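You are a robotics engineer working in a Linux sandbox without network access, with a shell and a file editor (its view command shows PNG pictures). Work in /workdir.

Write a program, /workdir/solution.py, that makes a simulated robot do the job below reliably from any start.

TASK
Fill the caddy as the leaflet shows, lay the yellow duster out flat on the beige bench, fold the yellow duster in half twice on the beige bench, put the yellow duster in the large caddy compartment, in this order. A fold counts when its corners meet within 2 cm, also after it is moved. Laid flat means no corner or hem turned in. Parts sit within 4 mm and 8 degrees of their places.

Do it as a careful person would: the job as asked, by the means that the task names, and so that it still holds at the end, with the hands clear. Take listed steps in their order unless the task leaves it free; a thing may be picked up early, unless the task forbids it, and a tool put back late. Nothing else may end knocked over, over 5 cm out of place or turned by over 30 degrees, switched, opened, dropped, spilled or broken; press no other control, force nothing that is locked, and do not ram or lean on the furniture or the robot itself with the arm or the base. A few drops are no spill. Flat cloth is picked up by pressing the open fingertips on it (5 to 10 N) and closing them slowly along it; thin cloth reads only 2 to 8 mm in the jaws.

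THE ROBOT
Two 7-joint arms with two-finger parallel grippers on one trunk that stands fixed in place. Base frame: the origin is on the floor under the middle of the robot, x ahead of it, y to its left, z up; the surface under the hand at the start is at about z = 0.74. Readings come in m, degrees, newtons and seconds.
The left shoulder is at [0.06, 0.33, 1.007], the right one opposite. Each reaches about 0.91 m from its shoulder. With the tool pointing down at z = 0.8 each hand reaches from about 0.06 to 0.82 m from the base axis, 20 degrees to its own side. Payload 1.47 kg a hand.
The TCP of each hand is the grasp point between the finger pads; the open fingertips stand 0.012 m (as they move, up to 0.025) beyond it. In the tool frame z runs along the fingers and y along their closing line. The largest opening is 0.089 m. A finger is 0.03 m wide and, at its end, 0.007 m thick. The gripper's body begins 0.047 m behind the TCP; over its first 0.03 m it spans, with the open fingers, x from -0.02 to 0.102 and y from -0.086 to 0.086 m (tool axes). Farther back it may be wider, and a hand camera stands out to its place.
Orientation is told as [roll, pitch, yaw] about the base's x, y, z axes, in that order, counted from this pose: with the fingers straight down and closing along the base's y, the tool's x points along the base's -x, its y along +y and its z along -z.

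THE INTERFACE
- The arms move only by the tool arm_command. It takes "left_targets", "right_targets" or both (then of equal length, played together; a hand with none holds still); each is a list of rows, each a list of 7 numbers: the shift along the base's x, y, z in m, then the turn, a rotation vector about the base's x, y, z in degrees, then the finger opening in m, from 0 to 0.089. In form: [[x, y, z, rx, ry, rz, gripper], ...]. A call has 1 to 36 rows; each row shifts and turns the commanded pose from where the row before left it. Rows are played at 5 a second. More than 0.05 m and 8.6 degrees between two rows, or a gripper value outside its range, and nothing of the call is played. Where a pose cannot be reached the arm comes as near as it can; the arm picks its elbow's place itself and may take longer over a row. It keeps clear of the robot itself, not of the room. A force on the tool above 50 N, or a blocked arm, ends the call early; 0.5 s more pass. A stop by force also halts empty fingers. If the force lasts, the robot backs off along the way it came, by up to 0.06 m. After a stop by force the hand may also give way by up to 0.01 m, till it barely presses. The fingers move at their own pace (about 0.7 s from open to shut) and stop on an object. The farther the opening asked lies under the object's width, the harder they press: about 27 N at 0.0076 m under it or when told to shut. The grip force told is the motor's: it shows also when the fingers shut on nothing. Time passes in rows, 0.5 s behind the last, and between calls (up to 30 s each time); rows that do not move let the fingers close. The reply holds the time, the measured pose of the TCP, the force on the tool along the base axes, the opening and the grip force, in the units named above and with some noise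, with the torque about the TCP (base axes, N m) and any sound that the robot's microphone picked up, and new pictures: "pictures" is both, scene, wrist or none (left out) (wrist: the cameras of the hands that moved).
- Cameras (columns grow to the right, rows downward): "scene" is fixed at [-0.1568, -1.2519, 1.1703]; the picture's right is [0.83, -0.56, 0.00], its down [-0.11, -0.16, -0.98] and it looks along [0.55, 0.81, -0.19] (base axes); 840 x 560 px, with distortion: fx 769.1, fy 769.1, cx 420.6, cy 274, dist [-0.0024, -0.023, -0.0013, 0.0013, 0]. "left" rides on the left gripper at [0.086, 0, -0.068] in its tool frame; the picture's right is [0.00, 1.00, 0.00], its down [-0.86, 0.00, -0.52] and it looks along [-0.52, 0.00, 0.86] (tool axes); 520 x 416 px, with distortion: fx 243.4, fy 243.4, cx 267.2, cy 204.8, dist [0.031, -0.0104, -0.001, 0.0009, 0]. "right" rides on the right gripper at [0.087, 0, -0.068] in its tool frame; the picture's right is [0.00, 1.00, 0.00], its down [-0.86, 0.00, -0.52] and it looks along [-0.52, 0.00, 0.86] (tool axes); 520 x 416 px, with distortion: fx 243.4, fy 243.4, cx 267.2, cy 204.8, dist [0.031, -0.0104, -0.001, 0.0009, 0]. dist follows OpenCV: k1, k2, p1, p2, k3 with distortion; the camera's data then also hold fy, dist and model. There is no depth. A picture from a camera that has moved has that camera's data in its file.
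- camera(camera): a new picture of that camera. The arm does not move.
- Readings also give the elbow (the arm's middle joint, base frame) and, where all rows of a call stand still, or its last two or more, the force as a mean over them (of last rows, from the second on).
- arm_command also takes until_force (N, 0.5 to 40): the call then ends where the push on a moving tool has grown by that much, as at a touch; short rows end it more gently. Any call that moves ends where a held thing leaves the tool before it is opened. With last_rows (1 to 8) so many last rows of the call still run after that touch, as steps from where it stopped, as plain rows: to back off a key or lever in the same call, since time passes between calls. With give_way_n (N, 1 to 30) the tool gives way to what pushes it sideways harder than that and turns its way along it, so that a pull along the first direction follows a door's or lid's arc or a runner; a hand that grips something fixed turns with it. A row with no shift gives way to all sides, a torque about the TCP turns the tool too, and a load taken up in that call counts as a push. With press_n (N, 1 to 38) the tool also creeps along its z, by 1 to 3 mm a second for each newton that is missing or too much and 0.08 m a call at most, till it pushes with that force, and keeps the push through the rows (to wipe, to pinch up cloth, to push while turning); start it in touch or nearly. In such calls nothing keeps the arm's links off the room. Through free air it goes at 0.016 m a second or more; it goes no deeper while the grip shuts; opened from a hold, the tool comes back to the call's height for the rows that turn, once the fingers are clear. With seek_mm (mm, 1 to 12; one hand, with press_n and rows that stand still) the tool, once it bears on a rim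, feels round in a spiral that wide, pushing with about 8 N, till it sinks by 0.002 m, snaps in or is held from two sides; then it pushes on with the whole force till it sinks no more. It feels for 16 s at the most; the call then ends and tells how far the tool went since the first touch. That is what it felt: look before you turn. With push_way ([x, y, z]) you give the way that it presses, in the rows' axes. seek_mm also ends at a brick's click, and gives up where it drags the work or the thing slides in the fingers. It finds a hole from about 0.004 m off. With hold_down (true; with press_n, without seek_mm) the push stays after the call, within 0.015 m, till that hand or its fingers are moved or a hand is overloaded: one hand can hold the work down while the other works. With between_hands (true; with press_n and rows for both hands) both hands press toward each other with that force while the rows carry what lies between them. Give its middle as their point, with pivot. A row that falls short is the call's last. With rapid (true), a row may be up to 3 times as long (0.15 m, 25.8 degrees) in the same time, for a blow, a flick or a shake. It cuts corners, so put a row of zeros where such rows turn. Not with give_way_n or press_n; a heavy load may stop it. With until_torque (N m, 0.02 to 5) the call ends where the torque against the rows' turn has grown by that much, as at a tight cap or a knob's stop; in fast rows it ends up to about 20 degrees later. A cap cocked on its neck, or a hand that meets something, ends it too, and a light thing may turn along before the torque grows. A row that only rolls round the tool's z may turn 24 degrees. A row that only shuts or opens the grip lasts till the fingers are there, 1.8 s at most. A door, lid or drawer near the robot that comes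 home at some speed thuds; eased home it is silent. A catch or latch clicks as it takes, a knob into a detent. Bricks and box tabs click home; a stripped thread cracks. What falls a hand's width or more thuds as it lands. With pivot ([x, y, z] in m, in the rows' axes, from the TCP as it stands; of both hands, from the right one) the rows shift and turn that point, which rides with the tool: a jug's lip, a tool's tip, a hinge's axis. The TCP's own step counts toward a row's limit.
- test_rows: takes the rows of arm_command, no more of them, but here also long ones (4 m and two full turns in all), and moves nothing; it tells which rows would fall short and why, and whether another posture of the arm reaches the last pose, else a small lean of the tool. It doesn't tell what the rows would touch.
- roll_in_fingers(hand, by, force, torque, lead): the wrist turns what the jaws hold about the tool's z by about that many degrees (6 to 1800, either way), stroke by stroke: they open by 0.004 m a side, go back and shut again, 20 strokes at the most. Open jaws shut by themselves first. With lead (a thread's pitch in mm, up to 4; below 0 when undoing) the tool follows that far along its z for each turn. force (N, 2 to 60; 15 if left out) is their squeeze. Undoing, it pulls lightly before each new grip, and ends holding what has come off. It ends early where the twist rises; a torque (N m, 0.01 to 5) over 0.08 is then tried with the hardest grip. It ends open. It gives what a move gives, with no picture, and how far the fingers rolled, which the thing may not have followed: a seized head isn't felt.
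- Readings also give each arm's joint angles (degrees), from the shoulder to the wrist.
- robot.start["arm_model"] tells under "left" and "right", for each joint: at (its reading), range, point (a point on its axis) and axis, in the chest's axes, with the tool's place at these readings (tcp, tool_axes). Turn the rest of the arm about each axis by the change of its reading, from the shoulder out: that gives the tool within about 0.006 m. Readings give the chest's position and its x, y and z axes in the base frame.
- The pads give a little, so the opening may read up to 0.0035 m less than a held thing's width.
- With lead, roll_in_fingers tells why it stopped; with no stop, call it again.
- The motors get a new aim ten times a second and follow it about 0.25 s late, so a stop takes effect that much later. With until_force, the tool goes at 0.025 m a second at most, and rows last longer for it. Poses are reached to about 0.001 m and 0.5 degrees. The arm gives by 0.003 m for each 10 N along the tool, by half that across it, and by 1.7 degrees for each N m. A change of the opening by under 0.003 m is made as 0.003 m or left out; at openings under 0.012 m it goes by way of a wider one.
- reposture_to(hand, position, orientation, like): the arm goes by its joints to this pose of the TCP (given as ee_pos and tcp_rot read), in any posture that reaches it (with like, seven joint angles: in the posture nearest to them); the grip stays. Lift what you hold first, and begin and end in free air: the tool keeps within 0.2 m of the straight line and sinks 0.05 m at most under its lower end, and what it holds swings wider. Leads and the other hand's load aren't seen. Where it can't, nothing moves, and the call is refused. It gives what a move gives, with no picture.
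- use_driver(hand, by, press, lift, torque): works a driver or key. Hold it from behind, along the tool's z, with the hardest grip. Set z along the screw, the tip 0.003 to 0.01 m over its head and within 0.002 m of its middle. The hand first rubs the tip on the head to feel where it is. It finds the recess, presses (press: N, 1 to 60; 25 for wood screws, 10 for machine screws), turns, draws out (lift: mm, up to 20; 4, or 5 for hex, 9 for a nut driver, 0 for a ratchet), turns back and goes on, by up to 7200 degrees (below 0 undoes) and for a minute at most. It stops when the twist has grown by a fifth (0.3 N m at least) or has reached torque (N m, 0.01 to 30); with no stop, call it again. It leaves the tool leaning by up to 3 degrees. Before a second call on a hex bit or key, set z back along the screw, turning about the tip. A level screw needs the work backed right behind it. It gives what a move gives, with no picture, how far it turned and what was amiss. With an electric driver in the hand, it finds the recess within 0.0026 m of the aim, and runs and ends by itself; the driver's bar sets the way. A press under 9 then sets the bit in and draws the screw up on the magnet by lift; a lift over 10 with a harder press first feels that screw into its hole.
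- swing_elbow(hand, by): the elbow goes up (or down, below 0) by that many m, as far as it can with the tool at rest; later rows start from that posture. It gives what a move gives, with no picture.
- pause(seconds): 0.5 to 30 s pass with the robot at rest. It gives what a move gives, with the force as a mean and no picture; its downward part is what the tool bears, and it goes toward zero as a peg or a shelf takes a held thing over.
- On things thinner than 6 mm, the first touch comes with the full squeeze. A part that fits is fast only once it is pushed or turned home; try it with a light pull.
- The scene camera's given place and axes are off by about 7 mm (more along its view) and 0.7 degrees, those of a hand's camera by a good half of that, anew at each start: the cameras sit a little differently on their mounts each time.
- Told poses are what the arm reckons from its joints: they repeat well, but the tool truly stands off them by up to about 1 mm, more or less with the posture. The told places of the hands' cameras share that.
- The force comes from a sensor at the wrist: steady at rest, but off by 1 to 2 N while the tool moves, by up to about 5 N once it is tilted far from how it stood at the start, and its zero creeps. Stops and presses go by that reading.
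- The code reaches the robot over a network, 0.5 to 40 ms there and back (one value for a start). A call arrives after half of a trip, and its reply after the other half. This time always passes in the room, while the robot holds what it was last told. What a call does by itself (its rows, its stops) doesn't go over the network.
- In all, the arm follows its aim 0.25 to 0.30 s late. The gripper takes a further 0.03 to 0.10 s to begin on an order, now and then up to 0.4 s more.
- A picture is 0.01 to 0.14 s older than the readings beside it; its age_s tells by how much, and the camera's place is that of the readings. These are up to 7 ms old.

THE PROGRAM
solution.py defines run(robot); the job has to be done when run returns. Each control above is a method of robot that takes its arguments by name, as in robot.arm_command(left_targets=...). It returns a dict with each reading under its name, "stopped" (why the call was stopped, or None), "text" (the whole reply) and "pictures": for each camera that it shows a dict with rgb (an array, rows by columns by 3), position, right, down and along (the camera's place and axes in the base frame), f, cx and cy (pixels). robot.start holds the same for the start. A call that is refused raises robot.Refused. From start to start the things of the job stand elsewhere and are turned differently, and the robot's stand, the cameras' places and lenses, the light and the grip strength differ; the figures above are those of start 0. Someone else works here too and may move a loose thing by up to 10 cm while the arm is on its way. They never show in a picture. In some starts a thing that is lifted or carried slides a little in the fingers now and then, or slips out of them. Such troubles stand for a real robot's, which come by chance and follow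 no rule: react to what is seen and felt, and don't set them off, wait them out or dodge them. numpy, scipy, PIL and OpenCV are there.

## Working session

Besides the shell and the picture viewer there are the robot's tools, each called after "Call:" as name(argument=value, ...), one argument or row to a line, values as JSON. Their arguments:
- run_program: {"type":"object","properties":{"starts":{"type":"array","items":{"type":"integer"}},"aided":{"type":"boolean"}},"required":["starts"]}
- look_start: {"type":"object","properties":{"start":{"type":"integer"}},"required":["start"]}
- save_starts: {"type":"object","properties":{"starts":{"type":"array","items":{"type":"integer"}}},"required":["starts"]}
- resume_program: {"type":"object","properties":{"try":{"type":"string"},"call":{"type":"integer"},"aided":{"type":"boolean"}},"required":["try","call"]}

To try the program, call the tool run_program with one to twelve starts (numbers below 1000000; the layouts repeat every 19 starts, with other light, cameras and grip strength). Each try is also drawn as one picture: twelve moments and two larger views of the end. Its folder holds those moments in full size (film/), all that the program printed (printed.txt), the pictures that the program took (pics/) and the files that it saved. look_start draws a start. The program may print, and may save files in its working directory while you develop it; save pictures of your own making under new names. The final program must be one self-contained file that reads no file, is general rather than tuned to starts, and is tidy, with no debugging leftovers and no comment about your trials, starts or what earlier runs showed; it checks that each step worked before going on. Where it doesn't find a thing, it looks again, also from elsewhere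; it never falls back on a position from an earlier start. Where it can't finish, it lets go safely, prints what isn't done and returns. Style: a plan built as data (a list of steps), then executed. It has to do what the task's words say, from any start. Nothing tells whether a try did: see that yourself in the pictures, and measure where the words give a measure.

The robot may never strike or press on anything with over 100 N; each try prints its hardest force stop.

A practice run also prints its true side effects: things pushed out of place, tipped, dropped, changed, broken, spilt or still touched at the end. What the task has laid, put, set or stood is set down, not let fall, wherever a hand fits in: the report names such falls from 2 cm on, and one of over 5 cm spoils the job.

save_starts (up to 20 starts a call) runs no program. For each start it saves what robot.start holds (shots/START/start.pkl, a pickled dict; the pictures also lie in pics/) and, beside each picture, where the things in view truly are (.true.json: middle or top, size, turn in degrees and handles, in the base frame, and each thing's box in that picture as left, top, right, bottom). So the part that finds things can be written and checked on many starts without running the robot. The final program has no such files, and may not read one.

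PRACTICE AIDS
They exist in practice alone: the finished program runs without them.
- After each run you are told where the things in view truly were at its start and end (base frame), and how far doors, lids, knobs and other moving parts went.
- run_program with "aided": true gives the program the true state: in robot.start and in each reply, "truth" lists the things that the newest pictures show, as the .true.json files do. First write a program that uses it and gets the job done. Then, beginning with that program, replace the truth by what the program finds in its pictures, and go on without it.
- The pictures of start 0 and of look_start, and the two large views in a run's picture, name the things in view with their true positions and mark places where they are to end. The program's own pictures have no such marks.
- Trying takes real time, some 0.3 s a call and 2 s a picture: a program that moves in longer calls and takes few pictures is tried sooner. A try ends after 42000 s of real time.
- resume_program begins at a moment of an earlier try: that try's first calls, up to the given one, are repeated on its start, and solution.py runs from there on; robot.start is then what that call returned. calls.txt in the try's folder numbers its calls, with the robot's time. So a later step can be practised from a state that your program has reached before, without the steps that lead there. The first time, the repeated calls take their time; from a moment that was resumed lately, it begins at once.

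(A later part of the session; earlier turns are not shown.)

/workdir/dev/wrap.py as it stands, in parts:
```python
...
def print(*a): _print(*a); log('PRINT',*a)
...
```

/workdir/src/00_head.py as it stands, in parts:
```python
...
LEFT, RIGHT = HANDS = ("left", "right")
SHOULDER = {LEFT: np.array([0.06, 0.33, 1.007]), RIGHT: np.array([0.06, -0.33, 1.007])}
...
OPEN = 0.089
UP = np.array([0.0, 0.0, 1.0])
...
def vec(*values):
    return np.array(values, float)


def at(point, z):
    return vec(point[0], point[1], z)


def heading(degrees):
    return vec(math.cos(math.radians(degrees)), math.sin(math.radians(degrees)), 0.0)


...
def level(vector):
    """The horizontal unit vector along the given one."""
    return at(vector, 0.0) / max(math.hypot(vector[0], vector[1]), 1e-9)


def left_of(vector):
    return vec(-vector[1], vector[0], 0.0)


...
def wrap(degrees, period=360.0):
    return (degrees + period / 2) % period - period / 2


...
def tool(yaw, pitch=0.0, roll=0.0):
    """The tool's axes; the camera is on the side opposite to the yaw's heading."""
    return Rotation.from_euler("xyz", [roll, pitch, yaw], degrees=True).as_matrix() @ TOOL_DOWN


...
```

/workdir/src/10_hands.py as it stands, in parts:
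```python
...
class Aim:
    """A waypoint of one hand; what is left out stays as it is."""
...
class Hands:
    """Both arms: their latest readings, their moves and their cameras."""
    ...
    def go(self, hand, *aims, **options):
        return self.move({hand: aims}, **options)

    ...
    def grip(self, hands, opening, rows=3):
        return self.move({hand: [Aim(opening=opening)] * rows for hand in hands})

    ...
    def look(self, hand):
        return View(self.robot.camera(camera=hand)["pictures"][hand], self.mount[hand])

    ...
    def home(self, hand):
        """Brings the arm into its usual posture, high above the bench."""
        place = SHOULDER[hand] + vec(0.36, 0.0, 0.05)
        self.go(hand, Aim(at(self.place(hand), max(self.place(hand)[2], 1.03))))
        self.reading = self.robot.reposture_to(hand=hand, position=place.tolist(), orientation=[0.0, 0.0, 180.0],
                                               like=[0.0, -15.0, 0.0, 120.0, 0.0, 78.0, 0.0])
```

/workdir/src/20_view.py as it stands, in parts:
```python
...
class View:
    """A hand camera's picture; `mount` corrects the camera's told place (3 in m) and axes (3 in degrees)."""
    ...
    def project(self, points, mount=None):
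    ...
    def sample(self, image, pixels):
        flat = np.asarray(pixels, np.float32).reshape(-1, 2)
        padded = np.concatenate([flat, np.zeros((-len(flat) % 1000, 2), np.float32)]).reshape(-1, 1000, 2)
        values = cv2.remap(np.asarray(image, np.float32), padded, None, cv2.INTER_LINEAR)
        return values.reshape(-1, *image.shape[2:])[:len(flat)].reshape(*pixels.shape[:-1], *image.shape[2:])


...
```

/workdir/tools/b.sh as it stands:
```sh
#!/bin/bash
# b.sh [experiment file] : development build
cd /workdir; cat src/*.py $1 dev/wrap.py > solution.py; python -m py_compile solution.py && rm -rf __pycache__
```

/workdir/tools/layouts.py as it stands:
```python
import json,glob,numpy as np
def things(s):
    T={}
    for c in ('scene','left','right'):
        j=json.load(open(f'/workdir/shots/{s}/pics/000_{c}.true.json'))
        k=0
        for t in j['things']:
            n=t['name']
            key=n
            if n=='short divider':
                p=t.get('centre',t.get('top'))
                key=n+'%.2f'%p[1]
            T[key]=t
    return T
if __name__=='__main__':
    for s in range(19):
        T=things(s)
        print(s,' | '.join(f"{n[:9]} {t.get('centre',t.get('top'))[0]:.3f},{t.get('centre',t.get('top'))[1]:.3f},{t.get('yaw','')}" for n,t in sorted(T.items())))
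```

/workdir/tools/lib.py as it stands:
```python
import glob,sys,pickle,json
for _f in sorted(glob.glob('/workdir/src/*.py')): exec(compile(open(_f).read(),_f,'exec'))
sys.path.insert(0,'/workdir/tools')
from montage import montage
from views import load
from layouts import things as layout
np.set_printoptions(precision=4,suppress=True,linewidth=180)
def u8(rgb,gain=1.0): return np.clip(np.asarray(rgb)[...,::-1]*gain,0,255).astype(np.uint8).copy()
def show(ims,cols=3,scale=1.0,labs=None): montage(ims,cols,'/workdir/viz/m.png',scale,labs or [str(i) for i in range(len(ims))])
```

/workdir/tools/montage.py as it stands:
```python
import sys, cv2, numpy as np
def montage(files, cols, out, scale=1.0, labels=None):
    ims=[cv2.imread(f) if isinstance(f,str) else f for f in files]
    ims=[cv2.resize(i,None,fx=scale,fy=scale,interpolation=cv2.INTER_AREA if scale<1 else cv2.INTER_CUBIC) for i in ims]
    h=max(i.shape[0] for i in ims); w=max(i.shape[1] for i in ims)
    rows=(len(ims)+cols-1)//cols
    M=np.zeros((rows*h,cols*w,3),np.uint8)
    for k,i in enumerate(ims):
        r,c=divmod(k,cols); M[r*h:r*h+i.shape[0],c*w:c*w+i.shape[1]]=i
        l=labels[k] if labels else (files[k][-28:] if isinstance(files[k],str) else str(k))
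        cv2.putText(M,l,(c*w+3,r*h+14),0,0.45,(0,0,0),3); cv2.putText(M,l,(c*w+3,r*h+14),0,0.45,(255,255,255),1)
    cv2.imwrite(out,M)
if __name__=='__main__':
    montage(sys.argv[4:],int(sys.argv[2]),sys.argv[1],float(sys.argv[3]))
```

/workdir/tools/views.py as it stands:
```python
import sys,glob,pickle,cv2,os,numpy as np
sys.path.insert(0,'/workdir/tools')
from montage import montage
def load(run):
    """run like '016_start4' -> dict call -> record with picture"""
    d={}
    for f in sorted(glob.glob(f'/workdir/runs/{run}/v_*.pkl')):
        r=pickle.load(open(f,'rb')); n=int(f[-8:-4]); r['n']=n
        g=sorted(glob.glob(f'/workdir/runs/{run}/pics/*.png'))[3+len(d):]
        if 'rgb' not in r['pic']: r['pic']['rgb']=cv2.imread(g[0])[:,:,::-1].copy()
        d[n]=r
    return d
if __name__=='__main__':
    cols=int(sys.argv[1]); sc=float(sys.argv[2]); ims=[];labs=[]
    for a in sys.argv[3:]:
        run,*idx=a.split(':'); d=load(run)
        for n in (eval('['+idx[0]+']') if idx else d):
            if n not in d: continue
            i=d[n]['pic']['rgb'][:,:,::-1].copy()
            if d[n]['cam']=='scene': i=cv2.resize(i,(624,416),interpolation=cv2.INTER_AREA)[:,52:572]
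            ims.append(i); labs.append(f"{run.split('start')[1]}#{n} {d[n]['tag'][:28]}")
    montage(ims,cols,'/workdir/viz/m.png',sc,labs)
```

```bash
cd /workdir; cat > dev/e.py <<'EOF'
def run(robot):
    H=Hands(robot)
    H.home(RIGHT); H.home(LEFT)
    def left(a,r,z,yaw,g):
        p=at(SHOULDER[LEFT]+heading(a)*r,z)
        H.reading=robot.reposture_to(hand=LEFT,position=p.tolist(),orientation=[0.,0.,float(wrap(yaw))],like=[-a,0,0,110,0,70,wrap(yaw-a-180)])
        H.grip([LEFT],g,4)
    H.go(RIGHT,Aim(vec(0.50,-0.33,1.15),tool(120,-60),OPEN))
    left(-55,0.42,0.95,125,0.089); H.look(RIGHT); robot.camera(camera='scene')
    for g in (0.05,0.02,0):
        H.grip([LEFT],g,4); H.look(RIGHT)
    left(-55,0.42,0.95,35,0.05); H.look(RIGHT)
    left(-55,0.42,0.80,125,0.02); H.look(RIGHT)
    H.go(RIGHT,Aim(vec(0.45,-0.25,1.30),tool(125,-40),OPEN),Aim()); H.look(RIGHT)
    left(0,0.42,0.95,180,0.05)
    H.go(RIGHT,Aim(vec(0.35,-0.15,1.15),tool(90,-60),OPEN),Aim()); H.look(RIGHT)
EOF
tools/b.sh dev/e.py
```

```text
(no output)
```

Call:
run_program(
  starts=[8],
)

```text
start 8: the program ran to its end; ended at 38 s after 27 calls; force stops 0; side effects: none; picture: runs/017_start8/film.png
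truly, at the start (base frame, m): caddy middle [0.72, 0.41, 0.765], turned -90.0 degrees; long divider middle [0.544, 0.41, 0.765], turned -90.0 degrees; short divider middle [0.579, 0.476, 0.765], turned -90.0 degrees; short divider middle [0.579, 0.344, 0.765], turned -90.0 degrees; glass spray bottle middle [0.494, 0.25, 0.816], turned 73.0 degrees; cream cleaner bottle middle [0.464, 0.323, 0.811], turned 174.0 degrees; pink sponge middle [0.468, 0.408, 0.77], turned -100.0 degrees; yellow duster middle [0.698, 0.001, 0.756], its own corners [[0.752, 0.065, 0.741], [0.795, -0.027, 0.741], [0.556, -0.037, 0.741], [0.717, 0.089, 0.741]], 32% lying open; beige bench top [0.73, -0.28, 0.74], turned -90.0 degrees; large caddy compartment top [0.72, 0.464, 0.743], turned -90.0 degrees
truly, at the end (base frame, m): caddy middle [0.72, 0.41, 0.765], turned -90.0 degrees; long divider middle [0.542, 0.41, 0.765], turned -90.0 degrees; short divider middle [0.579, 0.476, 0.765], turned -90.0 degrees; short divider middle [0.579, 0.344, 0.765], turned -90.0 degrees; glass spray bottle middle [0.509, 0.345, 0.763], turned -176.0 degrees; cream cleaner bottle middle [0.462, 0.324, 0.811], turned 174.0 degrees; pink sponge middle [0.468, 0.408, 0.77], turned -100.0 degrees; yellow duster middle [0.698, 0.001, 0.756], its own corners [[0.752, 0.065, 0.741], [0.795, -0.027, 0.741], [0.556, -0.037, 0.741], [0.717, 0.089, 0.741]], 32% lying open; beige bench top [0.73, -0.28, 0.74], turned -90.0 degrees; large caddy compartment top [0.72, 0.464, 0.743], turned -90.0 degrees
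```

```bash
cd /workdir; grep -v camera runs/017*/log.txt | sed 's/F\[.*w0/w0/' | cut -c1-170 | tail -12; python tools/views.py 3 1.1 017_start8
```

```text
  #7 15s/10 grip<left l:[ 0.3008 -0.0143 0.9502] [ 0.  -0.1 124.9] w0.089 j[53, -8, 2, 129, 0, 60, 0]
  #10 17s/12 grip l:[ 0.3008 -0.0143 0.9502] [ 0.  -0.1 124.9] w0.0499 j[53, -8, 2, 129, 0, 60, 0]
  #12 19s/13 grip l:[ 0.3008 -0.0143 0.9502] [ 0.  -0.1 124.9] w0.0198 j[53, -8, 2, 129, 0, 60, 0]
  #14 20s/15 grip l:[ 0.3008 -0.0143 0.9502] [ 0.  -0.1 124.9] w0.0 j[53, -8, 2, 129, 0, 60, 0]
  #16 23s/18 left l:[ 0.3006 -0.0144 0.9502] [ 0.1 0.2 35.2] w0.0 j[58, -8, -3, 129, 0, 60, -90]
  #17 25s/19 grip<left l:[ 0.3006 -0.0144 0.9501] [ 0.1 0.2 35.2] w0.0499 j[58, -8, -3, 129, 0, 60, -90]
  #19 27s/21 left l:[ 0.3011 -0.0139 0.8002] [ -0.1  0. 124.8] w0.0499 j[55, 8, 0, 139, 0, 33, 0]
  #20 29s/22 grip<left l:[ 0.3008 -0.0144 0.8001] [ -0.1  0. 125. ] w0.0198 j[55, 8, 0, 139, 0, 33, 0]
  #22 31s/24  r:[ 0.4495 -0.2502 1.3002] [ -0.4 -39.9 124.9] w0.089 j[-9, 25, -6, 32, 51, 144, 77]
  #24 33s/26 left l:[0.4803 0.3285 0.9499] [ 0.  0.1 179.7] w0.0198 j[0, -8, 0, 129, 0, 59, 0]
  #25 36s/28 grip<left l:[0.4801 0.3301 0.95 ] [ 0.  0.1 180. ] w0.0499 j[0, -8, 0, 129, 0, 59, 0]
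  #26 38s/29  r:[ 0.3501 -0.1501 1.1502] [ -0.2 -60.  90.3] w0.089 j[0, -37, -5, 137, 57, 88, 79]
```

View /workdir/viz/m.png

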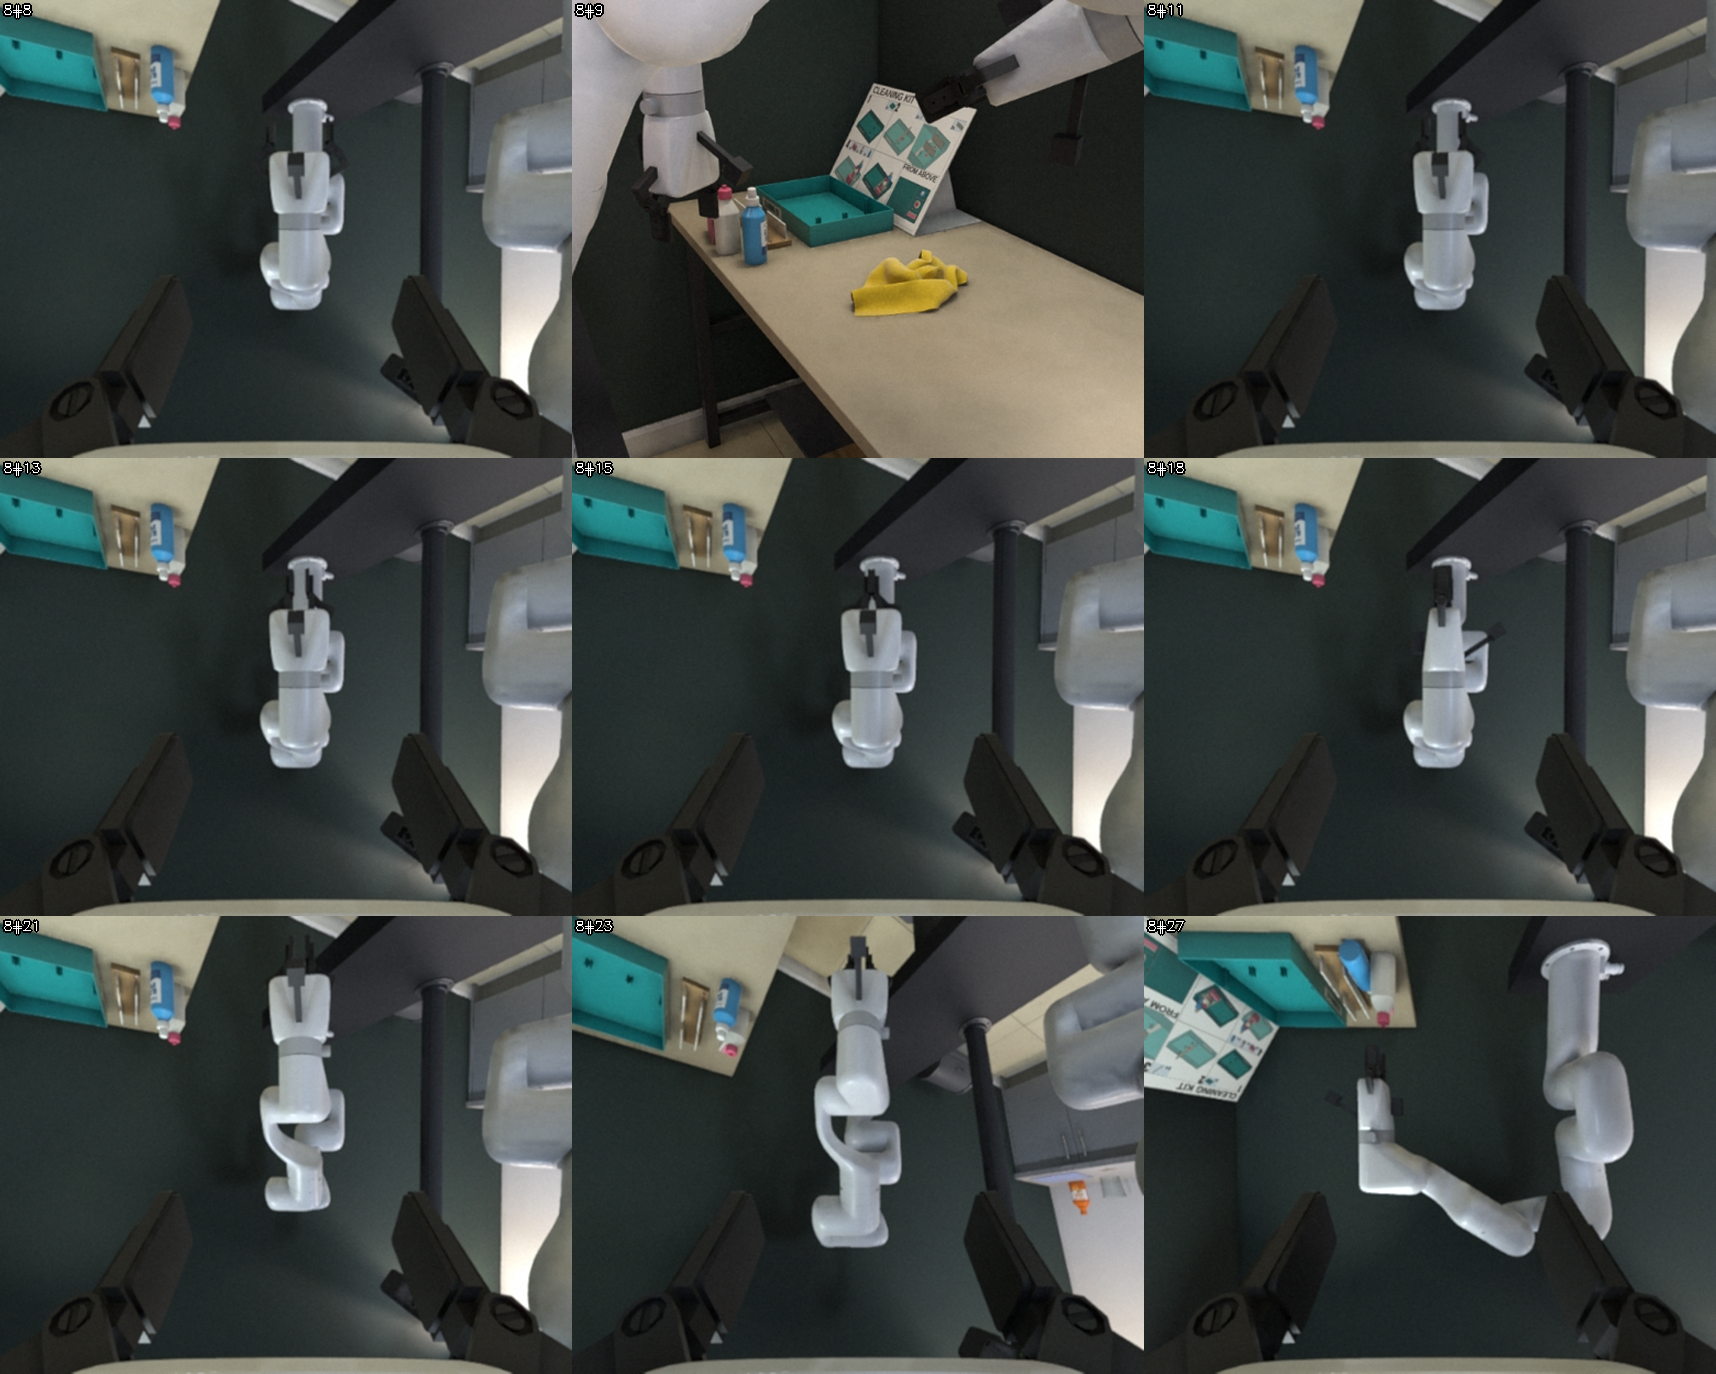

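```bash
cd /workdir; cat > /tmp/g.py <<'EOF'
exec(open('/workdir/tools/lib.py').read())
d=load('017_start8'); ims=[]
def rect(n,o,a,b,ha,hb,res=0.0005):
    v=View(d[n]['pic'],np.zeros(6))
    A,B=np.meshgrid(np.arange(-ha,ha,res),np.arange(hb[0],hb[1],res))
    im=v.sample(v.rgb,v.project(o+A[...,None]*a+B[...,None]*b)); im=u8((im/255)**0.45*255)
    for k in np.arange(-0.4,0.4,0.02):
        c=(0,0,255) if abs(round(k*100))%10==0 else (0,200,255)
        x=int((k+ha)/res); y=int((k-hb[0])/res)
        im[::4,x:x+1]=c if 0<=x<im.shape[1] else im[::4,x:x+1]
        if 0<=y<im.shape[0]: im[y,::4]=c
    return im
for n,ax in ((8,1),(11,1),(13,1),(15,1),(18,0)):
    r=d[n]['reading']; o=np.array(r['left_ee_pos']); R=tool(r['left_tcp_rot'][2])
    ims.append(rect(n,o,R[:,ax],R[:,2],0.13,(-0.3,0.04),0.0007))
top=np.hstack(ims); ims=[]
for n in (21,23):
    r=d[n]['reading']; o=np.array(r['left_ee_pos']); R=tool(r['left_tcp_rot'][2])
    ims.append(rect(n,o+UP*0.247-heading(-55)*0.076,R[:,1],R[:,2],0.16,(-0.17,0.17),0.0007))
    ims.append(rect(n,np.array(r['left_elbow']),R[:,1],R[:,2],0.16,(-0.17,0.17),0.0007))
bot=np.hstack(ims); w=max(top.shape[1],bot.shape[1])
cv2.imwrite('viz/m.png',np.vstack([np.pad(i,((0,0),(0,w-i.shape[1]),(0,0))) for i in (top,bot)]))
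print(R[:,1],heading(-55))
EOF
python /tmp/g.py
```

```text
[-0.8192 -0.5736  0.    ] [ 0.5736 -0.8192  0.    ]
```

View /workdir/viz/m.png

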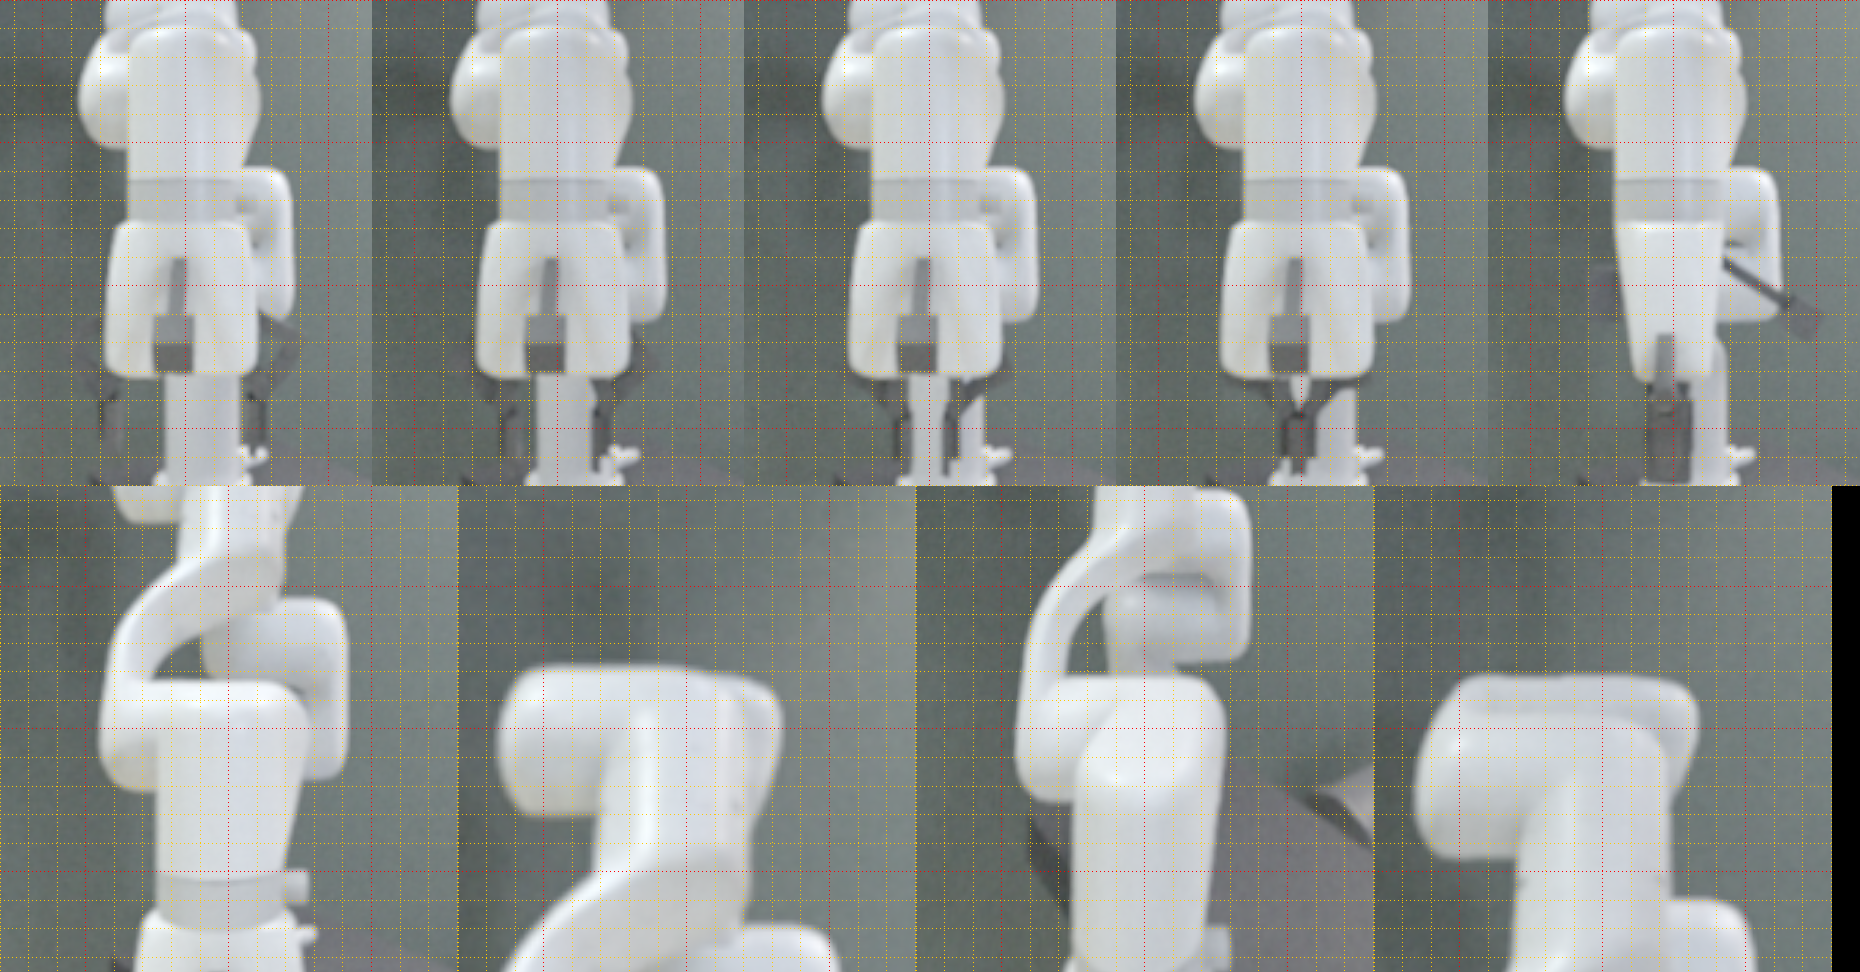

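```bash
cd /workdir; cat > /tmp/g.py <<'EOF'
exec(open('/workdir/tools/lib.py').read())
ims=[]
def rect(v,o,res=0.0004):
    a=left_of(level(o-v.eye)); 
    A,B=np.meshgrid(np.arange(-0.04,0.04,res),np.arange(0.17,-0.02,-res))
    im=v.sample(v.rgb,v.project(at(o,0.74)+A[...,None]*a+B[...,None]*UP)); im=u8((im/im.max())**0.7*255)
    for k in np.arange(-0.04,0.17,0.01):
        c=(0,0,255) if abs(round(k*100))%5==0 else (0,200,255)
        x=int(round((k+0.04)/res)); y=int(round((0.17-k)/res))
        if 0<=x<im.shape[1]: im[::5,x]=c
        if 0<=y<im.shape[0]: im[y,::5]=c
    return im
for s in (1,6,9,14,16,17,3,13):
    r=pickle.load(open(f'/workdir/shots/{s}/start.pkl','rb')); T=layout(s)
    for n in ('glass spray bottle','cream cleaner bottle'):
        ims.append(rect(View(r['pictures']['scene'],np.zeros(6)),np.array(T[n]['centre'])))
d=load('017_start8');T=layout(8)
for n in ('glass spray bottle','cream cleaner bottle'): ims.append(rect(View(d[9]['pic'],np.zeros(6)),np.array(T[n]['centre'])))
show(ims,9)
EOF
python /tmp/g.py
```

```text
(no output)
```

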